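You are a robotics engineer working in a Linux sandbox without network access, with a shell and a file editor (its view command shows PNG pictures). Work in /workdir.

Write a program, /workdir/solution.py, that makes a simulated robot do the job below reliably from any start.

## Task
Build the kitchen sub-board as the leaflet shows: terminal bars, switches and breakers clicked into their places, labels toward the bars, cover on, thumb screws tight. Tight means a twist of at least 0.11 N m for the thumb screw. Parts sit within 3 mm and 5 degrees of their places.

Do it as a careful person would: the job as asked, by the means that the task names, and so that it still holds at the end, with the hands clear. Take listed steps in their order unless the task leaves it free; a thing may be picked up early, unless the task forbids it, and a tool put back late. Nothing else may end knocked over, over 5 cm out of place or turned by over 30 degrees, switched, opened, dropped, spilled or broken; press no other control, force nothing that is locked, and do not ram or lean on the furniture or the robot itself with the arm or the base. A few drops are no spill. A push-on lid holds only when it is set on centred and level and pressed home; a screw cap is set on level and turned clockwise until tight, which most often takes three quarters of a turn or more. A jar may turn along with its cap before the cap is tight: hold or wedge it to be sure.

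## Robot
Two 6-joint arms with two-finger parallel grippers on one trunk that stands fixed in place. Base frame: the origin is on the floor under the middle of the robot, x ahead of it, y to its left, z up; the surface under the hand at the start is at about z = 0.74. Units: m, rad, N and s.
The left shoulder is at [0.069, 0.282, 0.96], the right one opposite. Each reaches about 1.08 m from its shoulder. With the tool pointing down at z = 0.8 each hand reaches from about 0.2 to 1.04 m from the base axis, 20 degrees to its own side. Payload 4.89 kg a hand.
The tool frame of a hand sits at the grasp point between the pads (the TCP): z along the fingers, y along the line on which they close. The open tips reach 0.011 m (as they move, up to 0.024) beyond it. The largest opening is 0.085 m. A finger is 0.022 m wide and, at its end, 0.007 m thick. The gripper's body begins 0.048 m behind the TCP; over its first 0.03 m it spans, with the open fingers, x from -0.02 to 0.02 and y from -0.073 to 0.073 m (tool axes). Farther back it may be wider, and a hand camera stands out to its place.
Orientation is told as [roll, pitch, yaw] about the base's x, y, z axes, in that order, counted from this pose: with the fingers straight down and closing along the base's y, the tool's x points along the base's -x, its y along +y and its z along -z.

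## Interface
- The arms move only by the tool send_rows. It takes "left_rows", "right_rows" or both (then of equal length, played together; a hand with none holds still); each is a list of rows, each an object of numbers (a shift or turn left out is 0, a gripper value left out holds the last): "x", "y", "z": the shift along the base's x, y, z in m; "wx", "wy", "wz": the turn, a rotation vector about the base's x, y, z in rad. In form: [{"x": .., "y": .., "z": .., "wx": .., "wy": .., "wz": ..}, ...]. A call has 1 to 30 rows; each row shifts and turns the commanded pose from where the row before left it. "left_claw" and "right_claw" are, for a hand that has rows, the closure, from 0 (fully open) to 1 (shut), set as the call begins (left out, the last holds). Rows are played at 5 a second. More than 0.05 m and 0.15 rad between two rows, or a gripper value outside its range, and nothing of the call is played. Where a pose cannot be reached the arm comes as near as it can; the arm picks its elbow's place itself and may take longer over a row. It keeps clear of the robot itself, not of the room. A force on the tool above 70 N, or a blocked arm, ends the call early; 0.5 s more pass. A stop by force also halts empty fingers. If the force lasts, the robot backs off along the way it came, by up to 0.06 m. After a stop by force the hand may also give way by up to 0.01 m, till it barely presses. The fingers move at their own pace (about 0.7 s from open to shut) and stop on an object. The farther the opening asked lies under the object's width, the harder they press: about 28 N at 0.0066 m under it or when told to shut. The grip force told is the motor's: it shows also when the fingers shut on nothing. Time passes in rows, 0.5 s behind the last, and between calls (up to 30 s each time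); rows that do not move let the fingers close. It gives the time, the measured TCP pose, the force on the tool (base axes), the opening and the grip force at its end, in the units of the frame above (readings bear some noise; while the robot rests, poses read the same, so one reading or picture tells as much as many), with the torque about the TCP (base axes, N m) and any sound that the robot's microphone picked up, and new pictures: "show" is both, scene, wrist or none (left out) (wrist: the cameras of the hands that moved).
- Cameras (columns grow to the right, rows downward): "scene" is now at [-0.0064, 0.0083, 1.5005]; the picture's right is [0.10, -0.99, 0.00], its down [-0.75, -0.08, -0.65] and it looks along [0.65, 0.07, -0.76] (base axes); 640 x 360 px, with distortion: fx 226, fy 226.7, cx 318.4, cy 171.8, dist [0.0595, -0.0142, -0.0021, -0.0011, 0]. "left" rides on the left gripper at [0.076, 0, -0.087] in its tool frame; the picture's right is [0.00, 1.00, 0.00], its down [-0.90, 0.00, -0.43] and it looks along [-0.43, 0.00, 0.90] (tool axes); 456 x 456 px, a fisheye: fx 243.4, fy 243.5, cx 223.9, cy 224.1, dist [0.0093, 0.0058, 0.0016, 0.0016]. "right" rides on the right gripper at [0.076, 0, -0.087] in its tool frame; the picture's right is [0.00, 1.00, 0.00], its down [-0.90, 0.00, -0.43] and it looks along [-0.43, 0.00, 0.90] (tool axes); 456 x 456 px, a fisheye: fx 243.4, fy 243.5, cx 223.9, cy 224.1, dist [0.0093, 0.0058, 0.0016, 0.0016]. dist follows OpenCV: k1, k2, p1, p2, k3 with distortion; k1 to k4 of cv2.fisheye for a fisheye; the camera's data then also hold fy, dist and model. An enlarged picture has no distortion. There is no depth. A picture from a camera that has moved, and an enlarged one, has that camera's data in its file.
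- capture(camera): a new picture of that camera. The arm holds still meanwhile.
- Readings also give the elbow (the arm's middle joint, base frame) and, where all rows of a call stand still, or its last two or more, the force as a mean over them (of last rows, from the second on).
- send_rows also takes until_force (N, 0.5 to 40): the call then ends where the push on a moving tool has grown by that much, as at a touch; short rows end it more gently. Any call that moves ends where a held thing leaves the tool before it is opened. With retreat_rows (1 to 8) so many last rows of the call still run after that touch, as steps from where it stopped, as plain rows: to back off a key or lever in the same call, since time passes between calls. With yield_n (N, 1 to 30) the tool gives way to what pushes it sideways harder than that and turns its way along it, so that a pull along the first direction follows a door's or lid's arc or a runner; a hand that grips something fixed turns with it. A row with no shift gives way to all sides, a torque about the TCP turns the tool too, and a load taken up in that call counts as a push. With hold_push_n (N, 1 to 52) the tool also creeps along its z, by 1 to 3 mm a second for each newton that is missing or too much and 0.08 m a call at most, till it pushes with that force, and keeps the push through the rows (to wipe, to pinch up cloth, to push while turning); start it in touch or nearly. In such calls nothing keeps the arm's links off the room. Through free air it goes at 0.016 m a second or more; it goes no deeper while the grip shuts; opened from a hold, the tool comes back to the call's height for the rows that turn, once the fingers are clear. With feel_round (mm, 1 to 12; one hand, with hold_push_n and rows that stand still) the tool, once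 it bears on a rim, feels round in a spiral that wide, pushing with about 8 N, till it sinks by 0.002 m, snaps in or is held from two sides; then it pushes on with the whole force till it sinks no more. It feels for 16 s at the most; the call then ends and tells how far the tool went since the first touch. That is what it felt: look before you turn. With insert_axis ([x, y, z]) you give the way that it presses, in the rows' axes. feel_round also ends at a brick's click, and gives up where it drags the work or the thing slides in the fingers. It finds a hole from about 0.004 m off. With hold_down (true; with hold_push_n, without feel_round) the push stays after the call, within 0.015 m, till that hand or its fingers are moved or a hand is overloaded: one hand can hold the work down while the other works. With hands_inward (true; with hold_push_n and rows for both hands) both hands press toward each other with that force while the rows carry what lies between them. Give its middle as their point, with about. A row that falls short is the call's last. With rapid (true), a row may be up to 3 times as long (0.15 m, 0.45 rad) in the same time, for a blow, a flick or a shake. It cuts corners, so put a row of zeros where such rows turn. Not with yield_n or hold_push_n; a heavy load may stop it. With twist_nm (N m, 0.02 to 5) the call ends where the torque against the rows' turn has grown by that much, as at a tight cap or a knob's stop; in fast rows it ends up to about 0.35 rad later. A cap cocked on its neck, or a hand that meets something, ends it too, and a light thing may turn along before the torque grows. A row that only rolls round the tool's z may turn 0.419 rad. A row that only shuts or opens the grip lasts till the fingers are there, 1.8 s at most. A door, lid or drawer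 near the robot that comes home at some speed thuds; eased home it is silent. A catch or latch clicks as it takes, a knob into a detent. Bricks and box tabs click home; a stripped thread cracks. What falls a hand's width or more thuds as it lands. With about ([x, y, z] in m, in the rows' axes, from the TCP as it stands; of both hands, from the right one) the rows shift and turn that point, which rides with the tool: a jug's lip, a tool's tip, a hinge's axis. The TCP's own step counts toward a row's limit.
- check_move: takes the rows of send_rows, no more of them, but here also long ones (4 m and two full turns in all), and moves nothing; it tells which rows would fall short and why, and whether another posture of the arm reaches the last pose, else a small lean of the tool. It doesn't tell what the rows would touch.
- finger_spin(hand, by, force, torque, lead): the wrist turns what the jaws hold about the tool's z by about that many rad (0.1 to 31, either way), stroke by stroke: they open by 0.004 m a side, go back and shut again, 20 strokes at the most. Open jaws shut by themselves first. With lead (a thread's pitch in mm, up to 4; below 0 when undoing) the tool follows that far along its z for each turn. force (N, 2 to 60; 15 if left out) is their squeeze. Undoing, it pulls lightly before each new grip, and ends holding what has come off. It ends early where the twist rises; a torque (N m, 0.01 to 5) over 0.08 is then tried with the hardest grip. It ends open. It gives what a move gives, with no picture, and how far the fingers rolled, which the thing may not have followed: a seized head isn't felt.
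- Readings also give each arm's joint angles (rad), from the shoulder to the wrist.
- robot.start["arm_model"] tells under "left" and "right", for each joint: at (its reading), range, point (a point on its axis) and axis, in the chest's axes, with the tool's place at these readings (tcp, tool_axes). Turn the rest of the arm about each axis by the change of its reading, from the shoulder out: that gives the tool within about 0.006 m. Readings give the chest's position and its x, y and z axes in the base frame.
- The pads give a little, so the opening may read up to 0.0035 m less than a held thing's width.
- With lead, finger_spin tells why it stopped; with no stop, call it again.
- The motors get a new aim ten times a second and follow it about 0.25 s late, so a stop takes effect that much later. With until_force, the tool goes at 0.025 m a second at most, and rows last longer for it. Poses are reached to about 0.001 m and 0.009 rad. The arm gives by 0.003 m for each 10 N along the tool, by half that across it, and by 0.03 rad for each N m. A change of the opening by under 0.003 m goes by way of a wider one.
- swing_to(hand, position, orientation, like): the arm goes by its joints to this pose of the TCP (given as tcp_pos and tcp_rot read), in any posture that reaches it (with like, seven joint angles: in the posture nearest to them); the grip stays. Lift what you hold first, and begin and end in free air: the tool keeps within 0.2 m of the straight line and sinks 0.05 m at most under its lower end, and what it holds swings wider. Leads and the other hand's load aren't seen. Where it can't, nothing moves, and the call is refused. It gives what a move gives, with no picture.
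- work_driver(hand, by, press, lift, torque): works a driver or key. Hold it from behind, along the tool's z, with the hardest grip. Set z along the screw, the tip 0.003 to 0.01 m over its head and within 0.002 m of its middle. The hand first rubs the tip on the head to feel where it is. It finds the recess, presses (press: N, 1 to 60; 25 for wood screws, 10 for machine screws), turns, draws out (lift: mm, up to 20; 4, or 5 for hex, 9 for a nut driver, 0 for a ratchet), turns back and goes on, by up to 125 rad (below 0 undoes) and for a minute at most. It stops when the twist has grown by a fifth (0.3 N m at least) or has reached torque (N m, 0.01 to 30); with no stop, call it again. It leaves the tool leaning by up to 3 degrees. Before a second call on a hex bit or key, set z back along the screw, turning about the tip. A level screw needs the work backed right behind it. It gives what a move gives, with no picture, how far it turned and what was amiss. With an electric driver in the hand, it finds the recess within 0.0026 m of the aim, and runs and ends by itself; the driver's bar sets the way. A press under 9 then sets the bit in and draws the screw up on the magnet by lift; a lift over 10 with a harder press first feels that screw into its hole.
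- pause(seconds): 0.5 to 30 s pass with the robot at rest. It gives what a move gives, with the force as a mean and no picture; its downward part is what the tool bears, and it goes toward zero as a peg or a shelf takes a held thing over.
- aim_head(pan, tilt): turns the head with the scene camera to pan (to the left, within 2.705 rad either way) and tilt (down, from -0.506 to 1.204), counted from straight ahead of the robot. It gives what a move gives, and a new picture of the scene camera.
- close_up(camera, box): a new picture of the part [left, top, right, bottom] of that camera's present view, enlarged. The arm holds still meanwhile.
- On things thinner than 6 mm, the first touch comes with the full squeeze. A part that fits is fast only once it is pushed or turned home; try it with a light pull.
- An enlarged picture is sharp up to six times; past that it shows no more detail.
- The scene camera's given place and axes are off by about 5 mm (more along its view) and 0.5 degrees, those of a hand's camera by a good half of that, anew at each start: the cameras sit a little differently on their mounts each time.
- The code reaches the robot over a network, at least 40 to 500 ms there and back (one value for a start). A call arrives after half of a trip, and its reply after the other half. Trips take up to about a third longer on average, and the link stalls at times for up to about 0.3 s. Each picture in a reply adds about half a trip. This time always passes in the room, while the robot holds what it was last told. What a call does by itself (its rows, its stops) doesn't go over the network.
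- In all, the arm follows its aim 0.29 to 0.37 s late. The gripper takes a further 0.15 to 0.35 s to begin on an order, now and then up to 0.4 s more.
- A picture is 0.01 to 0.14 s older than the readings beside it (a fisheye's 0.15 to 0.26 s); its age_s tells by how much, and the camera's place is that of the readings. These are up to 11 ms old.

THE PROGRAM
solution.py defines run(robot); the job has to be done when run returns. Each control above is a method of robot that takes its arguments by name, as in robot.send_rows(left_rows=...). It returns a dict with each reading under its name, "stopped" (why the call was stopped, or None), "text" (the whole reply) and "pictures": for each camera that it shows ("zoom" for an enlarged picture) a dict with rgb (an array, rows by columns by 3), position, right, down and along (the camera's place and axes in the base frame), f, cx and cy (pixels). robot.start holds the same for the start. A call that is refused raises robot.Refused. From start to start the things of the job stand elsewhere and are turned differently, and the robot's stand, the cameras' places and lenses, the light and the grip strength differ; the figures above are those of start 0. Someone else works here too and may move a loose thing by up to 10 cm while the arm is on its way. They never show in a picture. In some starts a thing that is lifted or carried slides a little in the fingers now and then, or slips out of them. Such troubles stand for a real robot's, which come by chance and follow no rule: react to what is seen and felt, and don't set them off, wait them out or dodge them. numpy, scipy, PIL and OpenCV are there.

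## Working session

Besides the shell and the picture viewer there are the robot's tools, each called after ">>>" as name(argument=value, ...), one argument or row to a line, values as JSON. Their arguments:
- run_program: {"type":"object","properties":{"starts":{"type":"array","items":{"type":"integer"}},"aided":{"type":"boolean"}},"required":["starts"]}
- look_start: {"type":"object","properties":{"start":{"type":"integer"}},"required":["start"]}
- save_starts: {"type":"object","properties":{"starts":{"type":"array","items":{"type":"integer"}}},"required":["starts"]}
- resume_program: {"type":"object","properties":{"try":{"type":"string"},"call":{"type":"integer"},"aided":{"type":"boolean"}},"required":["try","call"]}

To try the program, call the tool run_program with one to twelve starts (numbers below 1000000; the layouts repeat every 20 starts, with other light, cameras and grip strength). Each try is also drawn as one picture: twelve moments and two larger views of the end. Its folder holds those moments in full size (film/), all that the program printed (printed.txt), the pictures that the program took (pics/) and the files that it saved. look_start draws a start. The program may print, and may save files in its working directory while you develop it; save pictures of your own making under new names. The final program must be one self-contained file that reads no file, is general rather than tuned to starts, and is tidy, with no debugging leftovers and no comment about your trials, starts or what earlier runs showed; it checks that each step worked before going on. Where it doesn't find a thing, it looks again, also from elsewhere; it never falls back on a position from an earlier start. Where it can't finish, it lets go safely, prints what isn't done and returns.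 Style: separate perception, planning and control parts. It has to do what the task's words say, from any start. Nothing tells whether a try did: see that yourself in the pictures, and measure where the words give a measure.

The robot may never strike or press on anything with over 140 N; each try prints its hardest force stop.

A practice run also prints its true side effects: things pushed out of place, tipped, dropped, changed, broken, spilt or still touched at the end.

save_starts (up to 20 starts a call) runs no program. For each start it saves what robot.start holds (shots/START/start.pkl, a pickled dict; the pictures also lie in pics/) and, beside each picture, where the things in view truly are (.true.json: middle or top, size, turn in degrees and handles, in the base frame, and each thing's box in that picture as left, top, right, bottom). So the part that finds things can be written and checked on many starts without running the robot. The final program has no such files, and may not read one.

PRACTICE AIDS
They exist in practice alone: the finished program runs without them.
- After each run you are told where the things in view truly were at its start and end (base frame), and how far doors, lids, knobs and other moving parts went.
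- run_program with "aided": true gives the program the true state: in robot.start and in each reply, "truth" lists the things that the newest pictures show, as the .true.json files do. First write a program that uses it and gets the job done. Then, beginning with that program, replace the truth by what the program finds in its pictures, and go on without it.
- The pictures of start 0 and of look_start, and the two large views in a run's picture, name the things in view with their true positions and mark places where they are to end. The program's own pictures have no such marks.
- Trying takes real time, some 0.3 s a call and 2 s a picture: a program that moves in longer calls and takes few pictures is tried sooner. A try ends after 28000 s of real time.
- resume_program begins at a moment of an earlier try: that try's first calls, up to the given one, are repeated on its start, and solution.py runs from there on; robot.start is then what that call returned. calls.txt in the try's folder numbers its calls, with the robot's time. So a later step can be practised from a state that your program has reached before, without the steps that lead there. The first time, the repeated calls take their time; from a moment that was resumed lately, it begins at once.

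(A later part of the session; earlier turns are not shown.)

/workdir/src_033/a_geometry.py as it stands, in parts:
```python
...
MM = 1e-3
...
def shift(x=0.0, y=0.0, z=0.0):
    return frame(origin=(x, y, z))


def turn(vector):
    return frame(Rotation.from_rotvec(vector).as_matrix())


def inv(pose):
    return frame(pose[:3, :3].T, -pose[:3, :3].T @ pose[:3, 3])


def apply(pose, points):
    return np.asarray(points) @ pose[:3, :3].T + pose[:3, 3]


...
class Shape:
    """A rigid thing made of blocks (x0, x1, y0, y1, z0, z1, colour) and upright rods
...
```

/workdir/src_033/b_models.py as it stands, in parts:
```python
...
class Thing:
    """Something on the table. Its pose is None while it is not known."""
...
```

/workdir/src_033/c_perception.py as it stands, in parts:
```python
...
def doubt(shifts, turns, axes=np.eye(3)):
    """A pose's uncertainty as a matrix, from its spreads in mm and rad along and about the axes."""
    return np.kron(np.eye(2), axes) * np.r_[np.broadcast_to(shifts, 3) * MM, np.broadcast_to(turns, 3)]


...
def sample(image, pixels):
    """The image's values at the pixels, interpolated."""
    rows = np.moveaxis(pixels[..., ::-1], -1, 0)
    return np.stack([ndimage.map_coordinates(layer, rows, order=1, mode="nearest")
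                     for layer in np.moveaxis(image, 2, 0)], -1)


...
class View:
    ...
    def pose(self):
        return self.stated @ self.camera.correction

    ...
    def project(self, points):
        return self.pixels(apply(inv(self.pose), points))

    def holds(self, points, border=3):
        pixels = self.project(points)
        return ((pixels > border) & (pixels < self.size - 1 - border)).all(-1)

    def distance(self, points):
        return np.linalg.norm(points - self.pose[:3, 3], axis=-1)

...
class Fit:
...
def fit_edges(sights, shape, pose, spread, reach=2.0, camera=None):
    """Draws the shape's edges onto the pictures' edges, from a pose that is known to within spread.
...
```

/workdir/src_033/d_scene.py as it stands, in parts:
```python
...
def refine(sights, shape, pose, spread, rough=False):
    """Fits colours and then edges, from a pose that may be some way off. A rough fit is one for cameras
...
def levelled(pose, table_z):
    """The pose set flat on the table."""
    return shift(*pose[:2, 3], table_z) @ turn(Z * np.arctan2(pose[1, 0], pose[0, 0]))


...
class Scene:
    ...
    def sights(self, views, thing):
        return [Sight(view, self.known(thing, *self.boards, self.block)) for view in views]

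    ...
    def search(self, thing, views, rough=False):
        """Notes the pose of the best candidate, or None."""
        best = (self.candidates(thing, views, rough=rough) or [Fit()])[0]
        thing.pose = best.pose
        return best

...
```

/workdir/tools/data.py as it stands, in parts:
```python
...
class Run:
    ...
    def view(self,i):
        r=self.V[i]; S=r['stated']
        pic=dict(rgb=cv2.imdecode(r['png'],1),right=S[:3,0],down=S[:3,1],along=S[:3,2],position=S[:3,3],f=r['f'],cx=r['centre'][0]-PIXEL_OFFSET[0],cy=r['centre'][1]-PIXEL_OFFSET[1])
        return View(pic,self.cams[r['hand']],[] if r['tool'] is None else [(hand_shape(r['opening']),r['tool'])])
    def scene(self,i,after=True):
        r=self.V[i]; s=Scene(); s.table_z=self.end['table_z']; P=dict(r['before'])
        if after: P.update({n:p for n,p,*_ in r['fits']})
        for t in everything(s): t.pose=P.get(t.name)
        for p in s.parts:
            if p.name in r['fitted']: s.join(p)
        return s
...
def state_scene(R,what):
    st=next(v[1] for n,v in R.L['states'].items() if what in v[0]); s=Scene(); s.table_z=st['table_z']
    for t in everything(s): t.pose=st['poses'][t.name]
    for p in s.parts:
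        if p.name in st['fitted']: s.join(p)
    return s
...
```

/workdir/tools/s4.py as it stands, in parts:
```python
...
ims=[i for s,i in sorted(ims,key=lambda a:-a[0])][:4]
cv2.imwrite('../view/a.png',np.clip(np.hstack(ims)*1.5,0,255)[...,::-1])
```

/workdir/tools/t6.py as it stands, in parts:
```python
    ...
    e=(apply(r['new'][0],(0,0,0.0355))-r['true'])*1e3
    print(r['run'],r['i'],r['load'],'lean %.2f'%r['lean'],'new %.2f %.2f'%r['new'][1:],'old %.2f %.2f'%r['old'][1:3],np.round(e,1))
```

View /workdir/view/a.png

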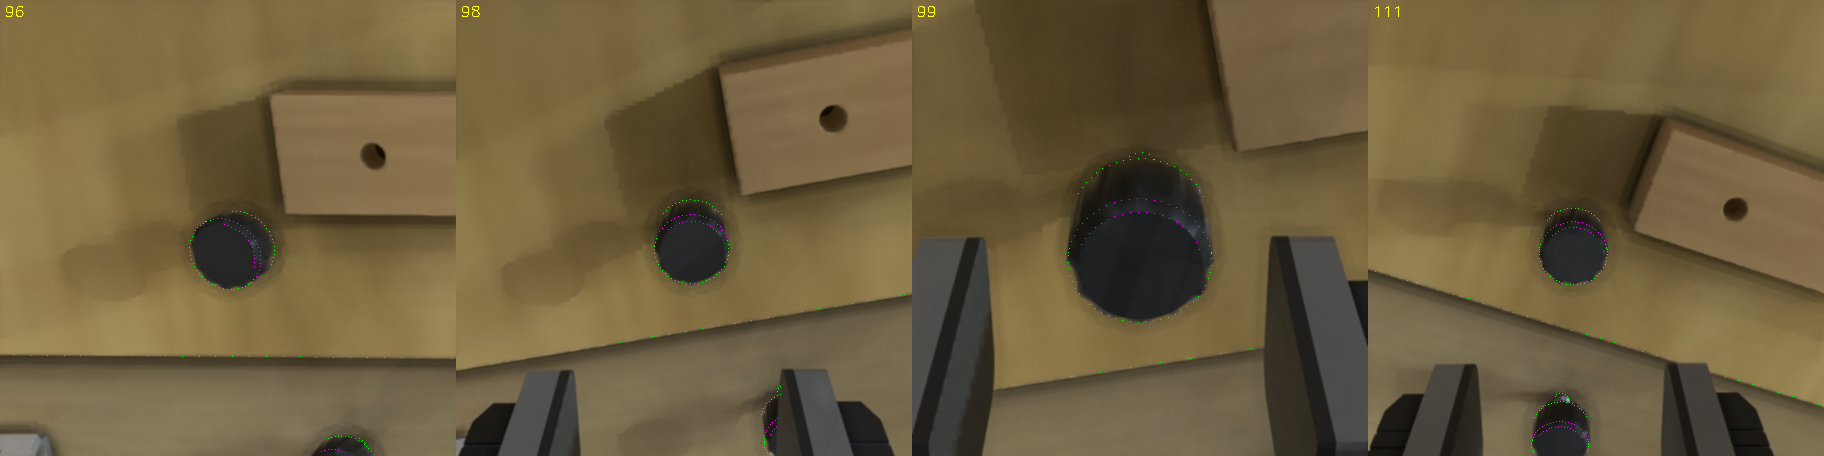

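```bash
cd /workdir/tools; export OMP_NUM_THREADS=1 OPENBLAS_NUM_THREADS=1; cat data.py; cat > t7.py <<'E'
from data import *
import glob
tiles=[]
for d in sorted(glob.glob('../runs/03[23]_*')):
    try: R=Run(d)
    except Exception as e: print(d,e); continue
    i=min(len(R.V)-1,45); s=R.scene(i,False); views=[R.view(k) for k in range(8)]
    bs=[b for b in s.boards if b.pose is not None]
    print(d,[np.round(b.pose[:3,3],3) for b in bs], s.block.pose is not None)
    bs=[b for b in bs if b.pose[1,3]>0.1]
    if not bs: continue
    P=bs[0].pose
    if P[0,1]<0: P=P@turn(Z*np.pi)
    x,y=np.meshgrid(np.arange(-160,160),np.arange(170,-170,-1)); pts=apply(P,np.dstack([x,y,np.full(x.shape,27)])*MM)
    v=min(views,key=lambda v:v.distance(apply(P,(0,0.09,0)))+10*(not v.holds(apply(P,(0,0.09,0)),40)))
    t=(sample(v.rgb,v.project(pts))*v.holds(pts)[...,None]).astype(np.uint8).copy()
    cv2.rectangle(t,(160-112,170-104),(160-6,170-73),(0,255,0)); cv2.putText(t,d[-3:],(5,15),0,0.5,(255,255,0)); tiles.append(t)
while len(tiles)%5: tiles.append(tiles[0]*0)
cv2.imwrite('../view/a.png',np.vstack([np.hstack(tiles[k:k+5]) for k in range(0,len(tiles),5)])[...,::-1])
E
python t7.py
```

```text
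import sys,glob,pickle,time
sys.path.insert(0,'/workdir/tools')
import core
from core import *
np.set_printoptions(precision=2,suppress=True,linewidth=170)
NAMES={'sub-board back box':'back box','sub-board cover':'cover','red main switch':'main switch','grey trip switch':'trip switch','purple hob breaker':'hob breaker','orange oven breaker':'oven breaker','teal socket breaker':'socket breaker','yellow light breaker':'light breaker','sub-board leaflet':'leaflet stand'}
def load(d):
    log,truth,start=pickle.load(open(d+'/log.pkl','rb'))
    cams={k:Camera() for k in('left','right','scene')}; views=[]
    for l in log:
        h=l['hand']; parts=[]
        if h!='scene':
            r=l['read']; parts=[(hand_shape(0.085),frame(Rotation.from_euler('xyz',r[h+'_tcp_rot']).as_matrix(),r[h+'_tcp_pos'])@DOWN)]
        views.append(View(l['pic'],cams[h],parts))
    for c in cams.values(): c.balance([v for v in views if v.camera is c],0.74)
    import os
    if os.path.exists(d+'/cal.pkl'):
        for h,c in pickle.load(open(d+'/cal.pkl','rb')).items(): cams[h].correction=c
    T={}
    for t in truth:
        n=NAMES.get(t['name'],t['name'])
        if n=='thumb screw':
            n='first thumb screw' if 'first thumb screw' not in T or np.linalg.norm(np.subtract(T['first thumb screw']['centre'],t['centre']))<0.015 else 'second thumb screw'
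        if n=='sub-board parts board': n='first board' if t['size'][2]>0.02 else 'second board'; t=dict(t,centre=[*t['centre'][:2],0.7445])
        T[n]=t
    if 'first board' in T:
        t=T['first board']; T['block']=dict(t,centre=apply(shift(*t['centre'][:2],0.74)@turn(Z*np.radians(t['yaw'])),screw_block().shape.middle))
    return views,cams,T
def everything(s): return [s.box,*s.stands,*s.boards,s.block,*s.parts]
def true_pose(th,t):
    R=turn(Z*np.radians(t['yaw']))
    return shift(*(np.array(t['centre'])-apply(R,th.shape.middle)))@R
def draw(view,things,img=None,col=(0,255,0),k=2):
    if img is None: img=cv2.resize(np.clip(view.rgb,0,255).astype(np.uint8),None,fx=k,fy=k,interpolation=cv2.INTER_CUBIC)
    for th in things:
        if th.pose is None: continue
        o=Outline(Sight(view,[t for t in things if t is not th and t.pose is not None and 'board' not in t.name]),th.shape,th.pose)
        for p,pl in zip(view.project(apply(th.pose,o.points)),o.plain):
            x,y=np.round((p+0.5)*k-0.5).astype(int)
            if 0<=y<img.shape[0] and 0<=x<img.shape[1]: img[y,x]=col if pl else (255,0,255)
    return img
def labels(view,things,step=2):
    g=np.dstack(np.meshgrid(*(np.arange(0,n,step) for n in view.size))); D=np.full(g.shape[:2],np.inf); L=np.full(g.shape[:2],'table',object)
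    for shape,pose,ok in [(s,p,False) for s,p in view.robot_parts]+things:
        c=view.project(apply(pose,shape.corners)); m=((g>=c.min(0))&(g<=c.max(0))).all(2)
        if not m.any(): continue
        d,p=view.cast(shape,pose,g[m])[:2]; near=d<D[m]; idx=tuple(i[near] for i in np.nonzero(m))
        D[idx]=d[near]; L[idx]=shape.colours[p[near]] if ok else 'x'
    return L
class Run:
    def __init__(self,tag):
        self.d=tag if '/' in str(tag) else sorted(glob.glob('/workdir/runs/*_start%s'%tag))[-1]
        self.L=pickle.load(open(self.d+'/log.pkl','rb')); self.V=self.L['views']; self.end=self.L['states'][max(self.L['states'])][1]
        self.cams={h:Camera(*c) for h,c in self.end['cams'].items()}; self.cams['scene']=Camera(table=self.end['head'])
    def view(self,i):
        r=self.V[i]; S=r['stated']
        pic=dict(rgb=cv2.imdecode(r['png'],1),right=S[:3,0],down=S[:3,1],along=S[:3,2],position=S[:3,3],f=r['f'],cx=r['centre'][0]-PIXEL_OFFSET[0],cy=r['centre'][1]-PIXEL_OFFSET[1])
        return View(pic,self.cams[r['hand']],[] if r['tool'] is None else [(hand_shape(r['opening']),r['tool'])])
    def scene(self,i,after=True):
        r=self.V[i]; s=Scene(); s.table_z=self.end['table_z']; P=dict(r['before'])
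        if after: P.update({n:p for n,p,*_ in r['fits']})
        for t in everything(s): t.pose=P.get(t.name)
        for p in s.parts:
            if p.name in r['fitted']: s.join(p)
        return s
    def truth(self,i): return {NAMES.get(k,k):v for k,v in self.V[i]['truth'].items()}
    def show(self,idx,k=1,cols=4,overlay=True):
        ims=[]
        for i in idx:
            v=self.view(i); s=self.scene(i); im=draw(v,[t for t in s.known() if 'stand' not in t.name] if overlay else [],k=k); im=cv2.resize(im,(456*k,456*k)) if im.shape[:2]!=(456*k,456*k) else im
            cv2.putText(im,str(i),(4,16),0,0.5,(255,255,0),1); ims.append(im)
        cols=min(cols,len(ims)); ims+=[ims[0]*0]*(-len(ims)%cols)
        cv2.imwrite('/workdir/view/a.png',np.vstack([np.hstack(ims[j:j+cols]) for j in range(0,len(ims),cols)])[...,::-1])
def state_scene(R,what):
    st=next(v[1] for n,v in R.L['states'].items() if what in v[0]); s=Scene(); s.table_z=st['table_z']
    for t in everything(s): t.pose=st['poses'][t.name]
    for p in s.parts:
        if p.name in st['fitted']: s.join(p)
    return s
def part(s,n): return next(t for t in everything(s) if n in t.name)
def top_map(scenes,extra=(),k=0.55):
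    ims=[]
    for j,s in enumerate(scenes):
        im=np.full((int(1000*k),int(1700*k),3),255,np.uint8)
        px=lambda P:np.int32(np.c_[(0.9-P[:,1])*1000*k,(1.25-P[:,0])*1000*k])
        for t in [*s.boards,s.block,*s.stands,s.box,*s.loose]:
            if t.pose is None: continue
            for sp in t.shape.spans:
                P=apply(t.pose,np.array(list(itertools.product(*sp)))); cv2.polylines(im,[cv2.convexHull(px(P))],True,(200,0,0) if isinstance(t,Part) else (120,120,120),1)
            cv2.putText(im,t.name[:6],tuple(map(int,px(t.middle[None])[0])),0,0.35,(0,0,200),1)
        for S in (extra[j] if extra else ()):
            for p,h in zip(S.poses,S.half):
                P=apply(p,np.array(list(itertools.product(*zip(-h,h))))); cv2.polylines(im,[cv2.convexHull(px(P))],True,(0,160,0),1)
        ims.append(im)
    ims+=[ims[0]*0+255]*(len(ims)%2 if len(ims)>1 else 0)
    cv2.imwrite('/workdir/view/a.png',np.vstack([np.hstack(ims[i:i+2]) for i in range(0,len(ims),2)]))
../runs/032_start821 [array([ 0.68, -0.23,  0.74]), array([0.68, 0.38, 0.74])] True
../runs/032_start824 [array([ 0.62, -0.25,  0.74]), array([0.65, 0.35, 0.74])] True
../runs/032_start829 [array([ 0.66, -0.3 ,  0.74])] False
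../runs/032_start832 [array([ 0.71, -0.15,  0.74]), array([0.72, 0.47, 0.74])] True
../runs/032_start837 [array([ 0.67, -0.27,  0.74])] False
../runs/033_start845 [array([ 0.66, -0.31,  0.74]), array([0.64, 0.38, 0.74])] True
../runs/033_start849 [array([ 0.66, -0.3 ,  0.74]), array([0.69, 0.35, 0.74])] False
../runs/033_start850 [array([0.72, 0.28, 0.74]), array([ 0.72, -0.34,  0.74])] True
../runs/033_start854 [array([ 0.61, -0.21,  0.74])] False
../runs/033_start858 [array([ 0.62, -0.34,  0.74])] False
```

View /workdir/view/a.png

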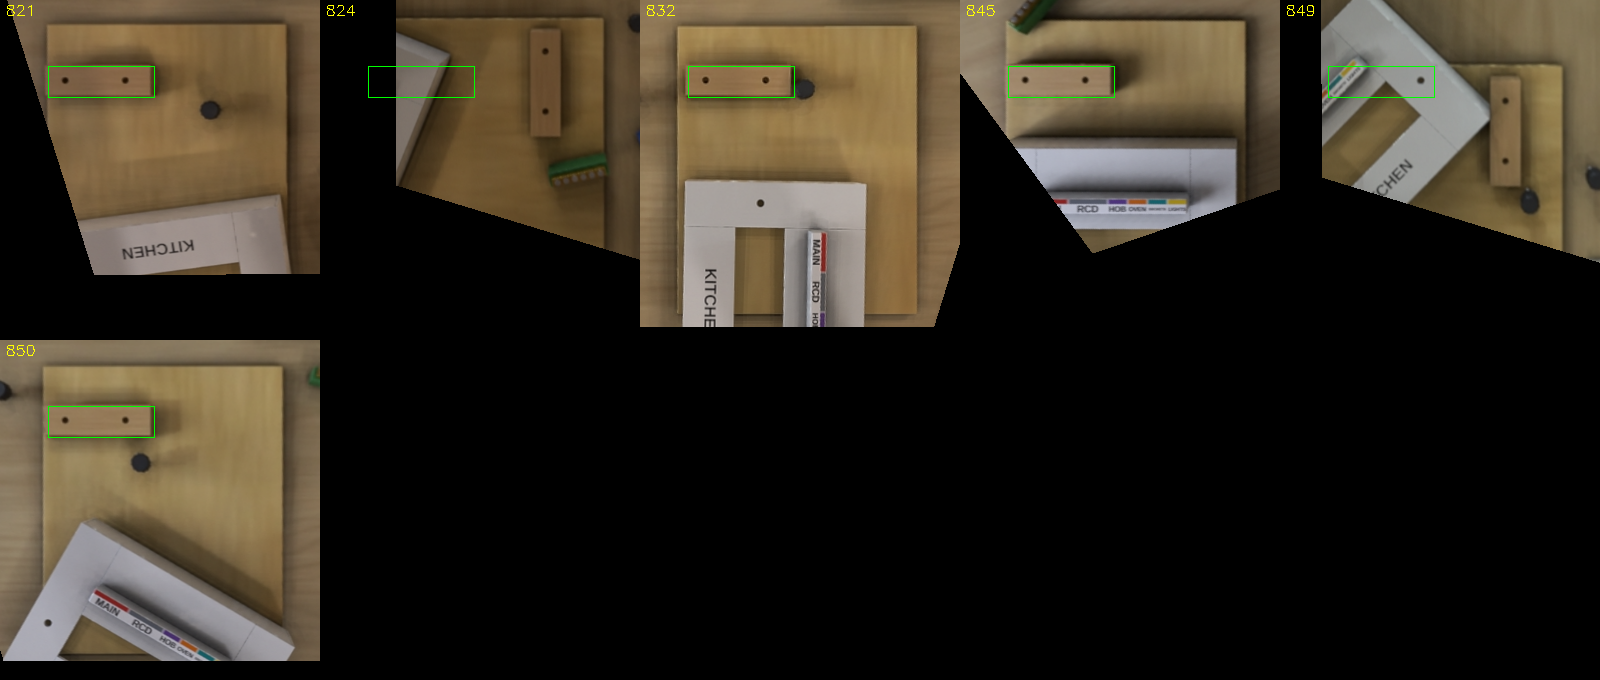

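```bash
cd /workdir; for d in runs/033* runs/032*; do echo $d; grep -h "spot first boa\|spot second bo" $d/log.txt | cut -c10-130; done; ls runs | grep -v "^0[01]" | tr '\n' ' '; ls runs/*/log.pkl | wc -l
```

```text
runs/033_start845
   spot first boa  [655 -290] v0-7 e0.93 c0.87 s0.7 [664.5 -309.1 741.7] y88.1 t0.1 1s
   spot second bo  [655 -290] v0-7 e0.00 c0.00 s0.0 None 2s
   spot second bo  [715 340] v0-7 e0.91 c0.73 s0.3 [641.9 384.4 742.9] y71.1 t0.1 2s
runs/033_start849
   spot first boa  [665 -335] v0-7 e0.97 c0.84 s0.7 [656.8 -300.7 742.3] y95.2 t0.3 1s
   spot second bo  [665 -335] v0-7 e0.00 c0.00 s0.0 None 1s
   spot second bo  [700 295] v0-7 e0.50 c0.76 s0.6 [688.4 352.2 742.4] y179.7 t0.0 2s
runs/033_start850
   spot first boa  [770 260] v0-7 e0.66 c0.85 s0.6 [724.1 275.8 743.4] y89.9 t0.0 2s
   spot second bo  [770 260] v0-7 e0.00 c0.00 s0.0 None 2s
   spot second bo  [685 -330] v0-7 e0.82 c0.89 s0.7 [716.7 -335.9 742.5] y89.1 t0.1 2s
runs/033_start854
   spot first boa  [670 405] v0-7 e0.00 c0.00 s0.0 None 2s
   spot first boa  [610 -200] v0-7 e0.81 c0.82 s0.8 [611.0 -206.1 742.0] y90.4 t0.2 2s
   spot second bo  [670 405] v0-7 e0.00 c0.00 s0.0 None 1s
   spot second bo  [610 -200] v0-7 e0.00 c0.00 s0.0 None 2s
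runs/033_start858
   spot first boa  [605 -335] v0-7 e0.80 c0.89 s0.7 [616.5 -338.1 742.3] y90.7 t0.0 2s
   spot second bo  [605 -335] v0-7 e0.00 c0.00 s0.0 None 3s
   spot second bo  [715 250] v0-7 e0.00 c0.00 s0.0 None 2s
runs/032_start821
   spot first boa  [670 -250] v0-7 e0.82 c0.87 s0.7 [675.5 -234.8 742.0] y89.9 t0.1 2s
   spot second bo  [670 -250] v0-7 e0.00 c0.00 s0.0 None 2s
   spot second bo  [725 355] v0-7 e0.91 c0.68 s0.6 [675.1 374.6 743.8] y89.9 t0.1 2s
runs/032_start824
   spot first boa  [665 360] v0-7 e0.61 c0.75 s0.7 [650.7 349.5 743.4] y-0.1 t0.1 2s
   spot first boa  [640 -295] v0-7 e0.84 c0.81 s0.6 [618.1 -248.5 742.8] y90.7 t0.1 1s
   spot second bo  [665 360] v0-7 e0.61 c0.75 s0.7 [650.7 349.5 743.4] y-0.1 t0.1 2s
   spot second bo  [640 -295] v0-7 e0.00 c0.00 s0.0 None 2s
runs/032_start829
   spot first boa  [665 -320] v0-7 e0.98 c0.87 s0.7 [656.0 -299.2 742.0] y95.2 t0.2 2s
   spot second bo  [665 -320] v0-7 e0.00 c0.00 s0.0 None 1s
runs/032_start832
   spot first boa  [715 -145] v0-7 e0.68 c0.87 s0.8 [708.7 -147.8 742.4] y94.4 t0.1 2s
   spot second bo  [715 -145] v0-7 e0.00 c0.00 s0.0 None 2s
   spot second bo  [770 440] v0-7 e0.75 c0.84 s0.6 [724.7 475.1 743.5] y90.0 t0.1 1s
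runs/032_start837
   spot first boa  [660 -290] v0-7 e0.98 c0.86 s0.7 [664.9 -271.1 742.8] y87.6 t0.2 1s
   spot second bo  [660 -290] v0-7 e0.00 c0.00 s0.0 None 1s
   spot second bo  [730 310] v0-7 e0.00 c0.00 s0.0 None 2s
020_start402 021_start500 021_start502 021_start503 021_start504 021_start506 021_start507 021_start509 021_start512 021_start513 021_start515 021_start516 021_start517 022_start520 022_start522 022_start523 022_start524 022_start526 022_start527 022_start529 022_start532 022_start533 022_start535 022_start536 022_start537 023_start526 023_start533 023_start536 024_start536 025_start536 026_start601 026_start605 026_start606 026_start608 026_start610 026_start611 026_start613 026_start614 026_start618 026_start619 027_start613 027_start614 028_start701 028_start705 028_start708 028_start710 028_start711 028_start714 028_start718 028_start719 029_start705 029_start718 030_start710 030_start718 031_start800 031_start801 031_start802 031_start803 031_start804 031_start805 031_start807 031_start809 031_start812 031_start813 031_start816 031_start818 032_start821 032_start824 032_start829 032_start832 032_start837 033_start845 033_start849 033_start850 033_start854 033_start858 94
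```

```bash
cd /workdir; export OMP_NUM_THREADS=1 OPENBLAS_NUM_THREADS=1; grep -n "block\b" src/[cdefg]*.py | grep -v "^src/e_" ; cat > tools/t7.py <<'E'
from data import *
import glob
runs=sorted(glob.glob('../runs/03[123]_*')+glob.glob('../runs/028_*')+glob.glob('../runs/026_*')+glob.glob('../runs/022_*'))[int(sys.argv[1])::2]
for d in runs:
    try: R=Run(d); s=state_scene(R,'fit blue')
    except Exception as e: print(d,repr(e)); continue
    views=[R.view(k) for k in range(8)]
    T=[t for k in range(8) for t in R.V[k]['truth'].get('sub-board parts board',[]) if t['size'][2]>0.02]
    for t in (*s.boards,s.block): t.pose=None
    s.block=b=Thing("block", Shape([(-53,53,-15.5,15.5, 9, 27, "block")],vague=[(-53,53,-15.5,15.5,0,9,"board")]), "block", symmetry=2, margin=1 * MM)
    t0=time.time(); f=s.search(b,views)
    if not T: print(d,'no truth',f.merit); continue
    t=T[0]; P=shift(*t['centre'][:2],0.74)@turn(Z*np.radians(t['yaw']))
    if f.pose is None: print(d,'NONE'); continue
    board=s.boards[0]; sights=s.sights(views,board)
    fits=[fit_edges(sights,board.shape,levelled(b.pose,s.table_z)@spin@shift(0.059,-0.0885),doubt((4,4,0.5),(0.001,0.001,0.02)),6) for spin in b.spins]
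    g=max(fits,key=lambda f:f.edges)
    print(d[8:],'%.2f %.2f %.1f'%(f.edges,f.colours,f.seen),np.round(apply(inv(P),f.pose[:3,3])*1e3,1),'|',['%.2f %.2f'%(x.edges,x.colours) for x in fits],np.round(apply(inv(P),g.pose[:3,3])*1e3,1),'%.0fs'%(time.time()-t0),flush=True)
E
cd tools; (python t7.py 0 > o0.txt 2>&1 & python t7.py 1 > o1.txt 2>&1; wait); cat o0.txt o1.txt | sort
```

```text
src/c_perception.py:7:    ("block", (0.014, 0.018, 0.16), (0.008, 0.014, 0.13)),
src/c_perception.py:8:    ("block", (0.033, 0.066, -0.41), (0.011, 0.021, 0.21)),
src/d_scene.py:106:        self.block = screw_block()
src/d_scene.py:114:        things = [self.box, *self.stands, *self.boards, self.block, *self.loose]
src/d_scene.py:137:        return [Sight(view, self.known(thing, *self.boards, self.block)) for view in views]
src/d_scene.py:239:    def search_block(self, views):
src/d_scene.py:240:        """Notes on which corner of which board the block sits, if that shows."""
src/d_scene.py:241:        sights = self.sights(views, self.block)
src/d_scene.py:242:        fits = [fit_edges(sights, self.block.shape, board.pose @ spin, doubt(1, 0.005))
src/d_scene.py:245:        self.block.pose = best.pose if best.edges > POOR_FIT else None
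src/d_scene.py:279:        sight = Sight(view, self.known(*self.parts, *self.boards, self.block))
src/g_job.py:160:        scene.search_block(views)
../runs/022_start520 StopIteration()
../runs/022_start522 StopIteration()
../runs/022_start523 FileNotFoundError(2, 'No such file or directory')
../runs/022_start524 FileNotFoundError(2, 'No such file or directory')
../runs/022_start526 StopIteration()
../runs/022_start527 FileNotFoundError(2, 'No such file or directory')
../runs/022_start529 StopIteration()
../runs/022_start532 StopIteration()
../runs/022_start533 StopIteration()
../runs/022_start535 StopIteration()
../runs/022_start536 StopIteration()
../runs/022_start537 StopIteration()
../runs/026_start601 FileNotFoundError(2, 'No such file or directory')
../runs/026_start605 FileNotFoundError(2, 'No such file or directory')
../runs/026_start606 StopIteration()
../runs/026_start608 FileNotFoundError(2, 'No such file or directory')
../runs/026_start610 FileNotFoundError(2, 'No such file or directory')
../runs/026_start611 FileNotFoundError(2, 'No such file or directory')
../runs/026_start613 StopIteration()
../runs/026_start614 FileNotFoundError(2, 'No such file or directory')
../runs/026_start618 StopIteration()
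../runs/026_start619 FileNotFoundError(2, 'No such file or directory')
../runs/028_start701 FileNotFoundError(2, 'No such file or directory')
../runs/028_start705 FileNotFoundError(2, 'No such file or directory')
../runs/028_start708 StopIteration()
../runs/028_start710 StopIteration()
../runs/028_start711 StopIteration()
../runs/028_start714 StopIteration()
../runs/028_start718 StopIteration()
../runs/028_start719 StopIteration()
../runs/031_start800 FileNotFoundError(2, 'No such file or directory')
../runs/031_start801 FileNotFoundError(2, 'No such file or directory')
../runs/031_start802 FileNotFoundError(2, 'No such file or directory')
../runs/031_start803 StopIteration()
../runs/031_start804 FileNotFoundError(2, 'No such file or directory')
../runs/031_start805 FileNotFoundError(2, 'No such file or directory')
../runs/031_start807 FileNotFoundError(2, 'No such file or directory')
../runs/031_start809 FileNotFoundError(2, 'No such file or directory')
../runs/031_start812 FileNotFoundError(2, 'No such file or directory')
../runs/031_start813 StopIteration()
../runs/031_start816 StopIteration()
../runs/031_start818 FileNotFoundError(2, 'No such file or directory')
../runs/032_start821 StopIteration()
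../runs/032_start824 StopIteration()
../runs/032_start832 StopIteration()
../runs/032_start837 StopIteration()
../runs/033_start845 StopIteration()
../runs/033_start849 StopIteration()
../runs/033_start850 StopIteration()
../runs/033_start854 StopIteration()
../runs/033_start858 StopIteration()
032_start829 0.50 0.52 1.0 [-43.9  89.1  -1.5] | ['0.07 0.13', '0.47 0.44'] [13.4 -1.2 -1.1] 7s
```

```bash
cd /workdir/tools; export OMP_NUM_THREADS=1 OPENBLAS_NUM_THREADS=1; sed -i "s/state_scene(R,'fit blue')/state_scene(R,'')/; s/print(d,repr(e)); continue/continue/" t7.py; (python t7.py 0 > o0.txt 2>&1 & python t7.py 1 > o1.txt 2>&1; wait); cat o0.txt o1.txt | sort
```

```text
022_start520 0.76 0.57 1.0 [-63.6  90.2  -0.8] | ['0.10 0.17', '0.78 0.56'] [-0.8 -0.8 -0.5] 7s
022_start522 0.78 0.56 1.0 [-63.   90.5  -1.3] | ['0.06 0.21', '0.79 0.32'] [-0.5 -0.1 -0.3] 7s
022_start526 0.65 0.62 1.0 [-62.8  90.5  -1.1] | ['0.05 0.25', '0.77 0.40'] [-0.2  0.3 -0.5] 8s
022_start529 0.49 0.54 1.0 [-65.1  90.4   1.3] | ['0.09 0.12', '0.47 0.48'] [ 0.2 -0.2 -0.3] 8s
022_start532 0.72 0.55 1.0 [-63.4  91.    0.6] | ['0.08 0.24', '0.67 0.52'] [-0.6  0.8 -0. ] 8s
022_start533 0.74 0.49 1.0 [-63.3  90.3  -0.6] | ['0.06 0.14', '0.82 0.54'] [-0.6  0.2 -0.1] 8s
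022_start535 0.69 0.61 1.0 [-61.9  90.4  -0.9] | ['0.10 0.24', '0.73 0.48'] [ 0.9 -0.2 -0.5] 9s
022_start536 0.72 0.38 1.0 [-62.1  90.6  -0.8] | ['0.07 0.14', '0.82 0.63'] [ 0.  -0.2 -0.3] 5s
022_start537 0.67 0.60 1.0 [-67.2  91.7  -0.7] | ['0.19 0.24', '0.78 0.46'] [0.4 0.8 0.1] 8s
026_start606 0.66 0.60 1.0 [-62.7  91.6  -0.9] | ['0.07 0.25', '0.92 0.70'] [ 0.3  1.  -0.9] 8s
026_start613 0.53 0.59 1.0 [-69.6  89.   -1.2] | ['0.11 0.16', '0.42 0.79'] [-9.2 -1.8 -0.5] 6s
026_start618 0.49 0.63 1.0 [-68.1  90.9   0.3] | ['0.20 0.25', '0.43 0.73'] [-2.7  0.5  0.1] 7s
028_start708 0.70 0.55 1.0 [-63.5  90.7  -1. ] | ['0.07 0.22', '0.83 0.85'] [-0.8  0.2 -0.9] 5s
028_start710 0.67 0.55 1.0 [-66.7  90.7   0.2] | ['0.14 0.16', '0.60 0.85'] [-0.6  1.  -1.2] 7s
028_start711 0.50 0.62 1.0 [-67.9  90.7  -1.6] | ['0.16 0.22', '0.58 0.73'] [-2.7 -0.3 -0.9] 6s
028_start714 0.68 0.55 1.0 [-60.2  90.4  -0.7] | ['0.02 0.19', '0.96 0.84'] [-0.4 -0.  -0.7] 6s
028_start718 0.64 0.61 1.0 [-62.6  90.6   0.8] | ['0.13 0.24', '0.57 0.75'] [-0.1  0.8 -1.4] 6s
028_start719 0.76 0.67 1.0 [-61.9  90.8  -0.5] | ['0.11 0.18', '0.74 0.87'] [-0.1  0.4 -0.8] 2s
031_start803 0.69 0.60 1.0 [-62.4  90.1  -0.9] | ['0.04 0.22', '0.62 0.79'] [ 0.4 -0.3 -1.1] 5s
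031_start813 0.73 0.56 1.0 [-61.8  89.7  -1.4] | ['0.07 0.15', '0.88 0.84'] [ 0.8 -1.1 -0.6] 6s
031_start816 0.60 0.49 1.0 [-58.8  90.1  -2.1] | ['0.04 0.17', '0.93 0.87'] [ 0.7 -0.5 -1. ] 6s
032_start821 0.65 0.48 1.0 [-61.7  91.2  -1. ] | ['0.08 0.11', '0.91 0.68'] [ 0.4  0.2 -1. ] 6s
032_start824 0.73 0.64 1.0 [-61.6  90.6  -1.2] | ['0.07 0.22', '0.93 0.88'] [ 0.9  0.7 -0.7] 3s
032_start829 0.50 0.52 1.0 [-43.9  89.1  -1.5] | ['0.07 0.13', '0.47 0.44'] [13.4 -1.2 -1.1] 6s
032_start832 0.76 0.54 1.0 [-62.4  90.4  -2.1] | ['0.05 0.21', '0.75 0.84'] [-0.1 -0.4 -0.8] 5s
032_start837 0.63 0.59 1.0 [-68.2  91.9  -2.4] | ['0.23 0.18', '0.77 0.74'] [-0.   0.8 -1. ] 7s
033_start845 0.52 0.38 1.0 [-71.3  91.3  -2.1] | ['0.06 0.20', '0.54 0.67'] [-13.6   0.   -0.9] 6s
033_start849 0.66 0.62 1.0 [-64.6  89.2   0.5] | ['0.10 0.14', '0.85 0.85'] [ 1.7 -0.9 -1.4] 6s
033_start850 0.61 0.54 1.0 [-65.4  89.8  -1.5] | ['0.13 0.17', '0.66 0.85'] [-0.8 -0.9 -0.8] 5s
033_start854 0.68 0.55 1.0 [-61.8  91.9   0.1] | ['0.07 0.21', '0.94 0.79'] [ 1.   1.4 -0.2] 9s
033_start858 0.52 0.43 1.0 [-78.9  88.9  -0.7] | ['0.32 0.16', '0.54 0.56'] [-17.4  -1.2  -0.7] 5s
```

```bash
cd /workdir/tools; export OMP_NUM_THREADS=1 OPENBLAS_NUM_THREADS=1; sed -i "s/-53,53,-15.5,15.5/-50,50,-15,15/g; s/0.059,-0.0885/0.0625,-0.09/" t7.py; (python t7.py 0 > o0.txt 2>&1 & python t7.py 1 > o1.txt 2>&1; wait); cat o0.txt o1.txt | sort
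```

```text
022_start520 0.72 0.57 1.0 [-68.   89.8  -0.5] | ['0.09 0.16', '0.78 0.56'] [-0.8 -0.8 -0.5] 6s
022_start522 0.75 0.55 1.0 [-70.8  90.4  -1.9] | ['0.29 0.18', '0.46 0.29'] [-10.2  -0.1  -0.3] 6s
022_start526 0.76 0.63 1.0 [-65.8  90.2  -1.1] | ['0.08 0.25', '0.77 0.40'] [-0.2  0.3 -0.5] 5s
022_start529 0.42 0.54 1.0 [-63.   92.1  -0.3] | ['0.05 0.13', '0.61 0.48'] [ 1.  -0.2 -0.4] 7s
022_start532 0.71 0.55 1.0 [-65.5  90.9   0.3] | ['0.19 0.23', '0.67 0.52'] [-0.6  0.8 -0. ] 8s
022_start533 0.68 0.53 1.0 [-60.3  90.6  -0.2] | ['0.05 0.14', '0.82 0.54'] [-0.6  0.2 -0.1] 8s
022_start535 0.78 0.65 1.0 [-66.2  89.9  -0.4] | ['0.12 0.23', '0.73 0.48'] [ 0.9 -0.2 -0.5] 2s
022_start536 0.63 0.43 1.0 [-68.5  90.2  -0.1] | ['0.08 0.12', '0.81 0.63'] [-0.  -0.2 -0.3] 4s
022_start537 0.78 0.62 1.0 [-63.9  91.5  -0.1] | ['0.19 0.24', '0.79 0.46'] [0.4 0.8 0.1] 4s
026_start606 0.77 0.58 1.0 [-66.7  91.   -0.4] | ['0.08 0.25', '0.92 0.70'] [ 0.3  1.  -0.9] 6s
026_start613 0.74 0.58 1.0 [-66.4  88.5  -1.1] | ['0.12 0.16', '0.95 0.82'] [ 0.6 -1.8 -1.2] 6s
026_start618 0.76 0.66 1.0 [-63.6  90.5   0.8] | ['0.16 0.25', '0.62 0.74'] [ 0.9  0.4 -0. ] 5s
028_start708 0.67 0.55 1.0 [-70.2  90.5  -0.7] | ['0.17 0.19', '0.83 0.85'] [-0.8  0.2 -0.9] 7s
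028_start710 0.65 0.56 1.0 [-70.7  90.9  -0.6] | ['0.20 0.16', '0.61 0.85'] [-0.6  0.9 -1.2] 7s
028_start711 0.83 0.61 1.0 [-65.4  90.   -1.3] | ['0.17 0.22', '0.62 0.73'] [-1.  -0.3 -1.3] 4s
028_start714 0.66 0.59 1.0 [-70.   90.3  -1.5] | ['0.05 0.17', '0.96 0.84'] [-0.4 -0.  -0.6] 5s
028_start718 0.82 0.64 1.0 [-63.2  90.8   0.2] | ['0.17 0.25', '0.57 0.74'] [ 0.2  0.9 -1.1] 4s
028_start719 0.76 0.66 1.0 [-59.5  90.3  -0.1] | ['0.11 0.18', '0.74 0.87'] [-0.1  0.4 -0.8] 2s
031_start803 0.70 0.63 1.0 [-66.5  89.8  -1.7] | ['0.11 0.20', '0.62 0.79'] [ 0.4 -0.3 -1.1] 5s
031_start813 0.76 0.58 1.0 [-58.9  89.4  -0.3] | ['0.06 0.15', '0.88 0.84'] [ 0.9 -1.1 -0.6] 6s
031_start816 0.61 0.51 1.0 [-53.   89.7  -1.3] | ['0.05 0.18', '0.92 0.87'] [ 0.8 -0.5 -1. ] 7s
032_start821 0.78 0.49 1.0 [-59.   90.6  -0.5] | ['0.07 0.11', '0.91 0.68'] [ 0.5  0.2 -1. ] 7s
032_start824 0.67 0.65 1.0 [-66.   90.7  -1.1] | ['0.10 0.20', '0.93 0.88'] [ 0.9  0.7 -0.7] 7s
032_start829 0.53 0.54 1.0 [-41.   89.5  -1.2] | ['0.05 0.13', '0.40 0.44'] [18.8 -1.2 -1.1] 6s
032_start832 0.76 0.55 1.0 [-65.1  89.8  -1. ] | ['0.14 0.19', '0.75 0.84'] [-0.1 -0.4 -0.8] 6s
032_start837 0.55 0.64 1.0 [ 109.2 -101.1   -1. ] | ['0.10 0.20', '0.09 0.15'] [  23.2 -161.2   -0.8] 6s
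033_start845 0.76 0.39 1.0 [-63.8  90.2  -1. ] | ['0.08 0.20', '0.93 0.73'] [ 0.7  0.  -0.9] 11s
033_start849 0.55 0.59 1.0 [-46.3  89.3   0.5] | ['0.06 0.17', '0.62 0.80'] [14.4 -1.  -1.3] 7s
033_start850 0.62 0.53 1.0 [-68.9  89.   -0.3] | ['0.13 0.17', '0.66 0.85'] [-0.8 -0.9 -0.8] 7s
033_start854 0.81 0.56 1.0 [-64.8  91.3   0.4] | ['0.09 0.20', '0.94 0.79'] [ 1.   1.4 -0.2] 5s
033_start858 0.35 0.43 1.0 [-104.8   97.8   -6.2] | ['0.09 0.36', '0.07 0.11'] [-17.1 159.7  -0.9] 5s
```

```bash
cd /workdir/tools; export OMP_NUM_THREADS=1 OPENBLAS_NUM_THREADS=1; cat > t7.py <<'E'
from data import *
import glob
runs=sorted(glob.glob('../runs/03[123]_*')+glob.glob('../runs/028_*')+glob.glob('../runs/026_*')+glob.glob('../runs/022_*'))[int(sys.argv[1])::2]
for d in runs:
    try: R=Run(d); s=state_scene(R,'')
    except Exception as e: continue
    views=[R.view(k) for k in range(8)]
    T=[t for k in range(8) for t in R.V[k]['truth'].get('sub-board parts board',[]) if t['size'][2]>0.02]
    for t in (*s.boards,s.block): t.pose=None
    t=T[0]; P=shift(*t['centre'][:2],0.74)@turn(Z*np.radians(t['yaw']))
    B=s.boards[0]=Thing('screw board', Shape([(-125, 125, -150, 150, 0, 9, "board"),(-119.5,-9.5,75.3,105.3,9,27,'block')], spacing=5), "board", margin=1 * MM)
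    tell=lambda g:'None' if g.pose is None else '%.2f %.2f %s'%(g.edges,g.colours,np.round(apply(inv(P)@g.pose,(-.0645,.09,0))*1e3-(-64.5,90,0),1))
    t0=time.time(); A=s.search(B,views); t1=time.time(); B.pose=None
    b=Thing("block", Shape([(-55,55,-15,15, 9, 27, "block")],vague=[(-55,55,-15,15,0,9,"board")]), "block", symmetry=2, margin=1 * MM)
    f=s.search(b,views)
    sights=s.sights(views,B)
    fits=[refine(sights,B.shape,levelled(b.pose,s.table_z)@spin@shift(0.0645,-0.0903),doubt((8,8,0.5),(0.001,0.001,0.03))) for spin in b.spins if b.pose is not None]
    g=max(fits,key=lambda f:f.merit,default=Fit())
    print(d[8:],tell(A),'%.0fs'%(t1-t0),'|','%.2f %.2f'%(f.edges,f.colours),tell(g),'%.0fs'%(time.time()-t1),flush=True)
E
(python t7.py 0 > o0.txt 2>&1 & python t7.py 1 > o1.txt 2>&1; wait); cat o0.txt o1.txt | sort
```

```text
022_start520 0.78 0.63 [-0.8 -0.6 -0.8] 4s | 0.72 0.59 0.78 0.62 [-0.8 -0.6 -0.5] 8s
022_start522 0.59 0.61 [ 752.9 -197.    -2.4] 6s | 0.76 0.52 0.79 0.40 [-0.4  0.  -0.5] 7s
022_start526 0.62 0.51 [ 749.6 -171.9   -1.2] 5s | 0.68 0.63 0.78 0.50 [-0.6 -0.1 -0.6] 7s
022_start529 0.82 0.56 [ 765.6 -180.5   -1.8] 2s | 0.63 0.52 0.62 0.56 [ 1.5  0.  -0.4] 6s
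022_start532 0.71 0.58 [-0.7  0.7  0.1] 5s | 0.81 0.55 0.71 0.58 [-0.7  0.7  0. ] 3s
022_start533 0.64 0.54 [ 739.  -179.7   -1.9] 6s | 0.65 0.53 0.78 0.59 [-0.6  0.2 -0.1] 9s
022_start535 0.77 0.57 [ 0.7 -0.3 -0.8] 5s | 0.81 0.65 0.77 0.57 [ 0.8 -0.3 -0.5] 3s
022_start536 0.79 0.67 [ 0.3  0.  -0.4] 3s | 0.72 0.38 0.79 0.67 [ 0.3 -0.  -0.3] 5s
022_start537 0.79 0.56 [ 727.5 -196.3   -2. ] 5s | 0.72 0.57 0.76 0.55 [1.2 1.3 0.1] 7s
026_start606 0.89 0.78 [-0.3  0.8 -1.3] 5s | 0.71 0.59 0.89 0.77 [-0.2  0.7 -0.9] 9s
026_start613 0.92 0.86 [ 0.6 -1.7 -1.6] 3s | 0.80 0.58 0.90 0.86 [ 0.5 -1.8 -1. ] 4s
026_start618 0.56 0.86 [-0.4  0.3  0.4] 6s | 0.66 0.63 0.67 0.83 [0.5 0.3 0.2] 8s
028_start708 0.81 0.85 [-0.8  0.3 -1. ] 6s | 0.78 0.59 0.80 0.85 [-0.8  0.3 -0.9] 4s
028_start710 0.64 0.88 [-0.5  1.  -1.4] 3s | 0.76 0.54 0.65 0.88 [-0.5  0.8 -1.1] 7s
028_start711 0.71 0.85 [-0.4 -0.3 -1.2] 6s | 0.77 0.61 0.74 0.84 [-0.1 -0.4 -0.9] 4s
028_start714 0.89 0.87 [-0.5 -0.  -0.8] 3s | 0.71 0.51 0.89 0.87 [-0.5 -0.1 -0.7] 6s
028_start718 0.61 0.82 [ 0.2  0.8 -0.6] 6s | 0.68 0.59 0.67 0.82 [ 0.5  0.6 -0.4] 7s
028_start719 0.77 0.92 [-0.1  0.3 -0.5] 3s | 0.84 0.67 0.78 0.92 [-0.   0.3 -0.7] 3s
031_start803 0.66 0.87 [ 0.3 -0.4 -1.2] 6s | 0.69 0.62 0.66 0.87 [ 0.3 -0.5 -1.1] 7s
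031_start813 0.86 0.88 [ 0.8 -1.  -0.8] 3s | 0.79 0.59 0.87 0.88 [ 0.8 -1.  -0.6] 3s
031_start816 0.86 0.91 [ 1.  -0.4 -1.7] 3s | 0.69 0.50 0.86 0.91 [ 1.  -0.4 -1.1] 7s
032_start821 0.89 0.72 [ 0.7  0.3 -0.9] 5s | 0.75 0.48 0.90 0.72 [ 0.6  0.4 -1. ] 8s
032_start824 0.88 0.93 [ 0.9  0.5 -0.9] 3s | 0.72 0.65 0.87 0.93 [ 0.9  0.5 -0.7] 4s
032_start829 0.47 0.56 [749.5  -3.3  -2. ] 5s | 0.46 0.58 0.19 0.33 [ 173.3 -185.2   -0.8] 6s
032_start832 0.78 0.87 [-0.1 -0.4 -1.1] 7s | 0.83 0.52 0.77 0.88 [-0.2 -0.5 -0.8] 7s
032_start837 0.78 0.82 [ 0.8  1.1 -0.8] 6s | 0.56 0.62 0.21 0.27 [ 173.5 -186.9   -0.5] 7s
033_start845 0.87 0.80 [ 0.5  0.1 -1.3] 5s | 0.74 0.37 0.87 0.79 [ 0.6 -0.  -1. ] 8s
033_start849 0.79 0.89 [ 2.1 -0.7 -1.1] 7s | 0.66 0.59 0.82 0.89 [ 2.1 -0.7 -0.8] 7s
033_start850 0.67 0.86 [-0.8 -1.  -1. ] 3s | 0.69 0.52 0.66 0.86 [-0.7 -1.  -0.9] 6s
033_start854 0.89 0.83 [0.9 1.1 0.4] 2s | 0.86 0.55 0.91 0.83 [0.9 1.2 0. ] 5s
033_start858 0.65 0.69 [-0.6 -1.  -1.1] 5s | 0.35 0.41 0.10 0.38 [-43.2  -3.9  -0.9] 5s
```

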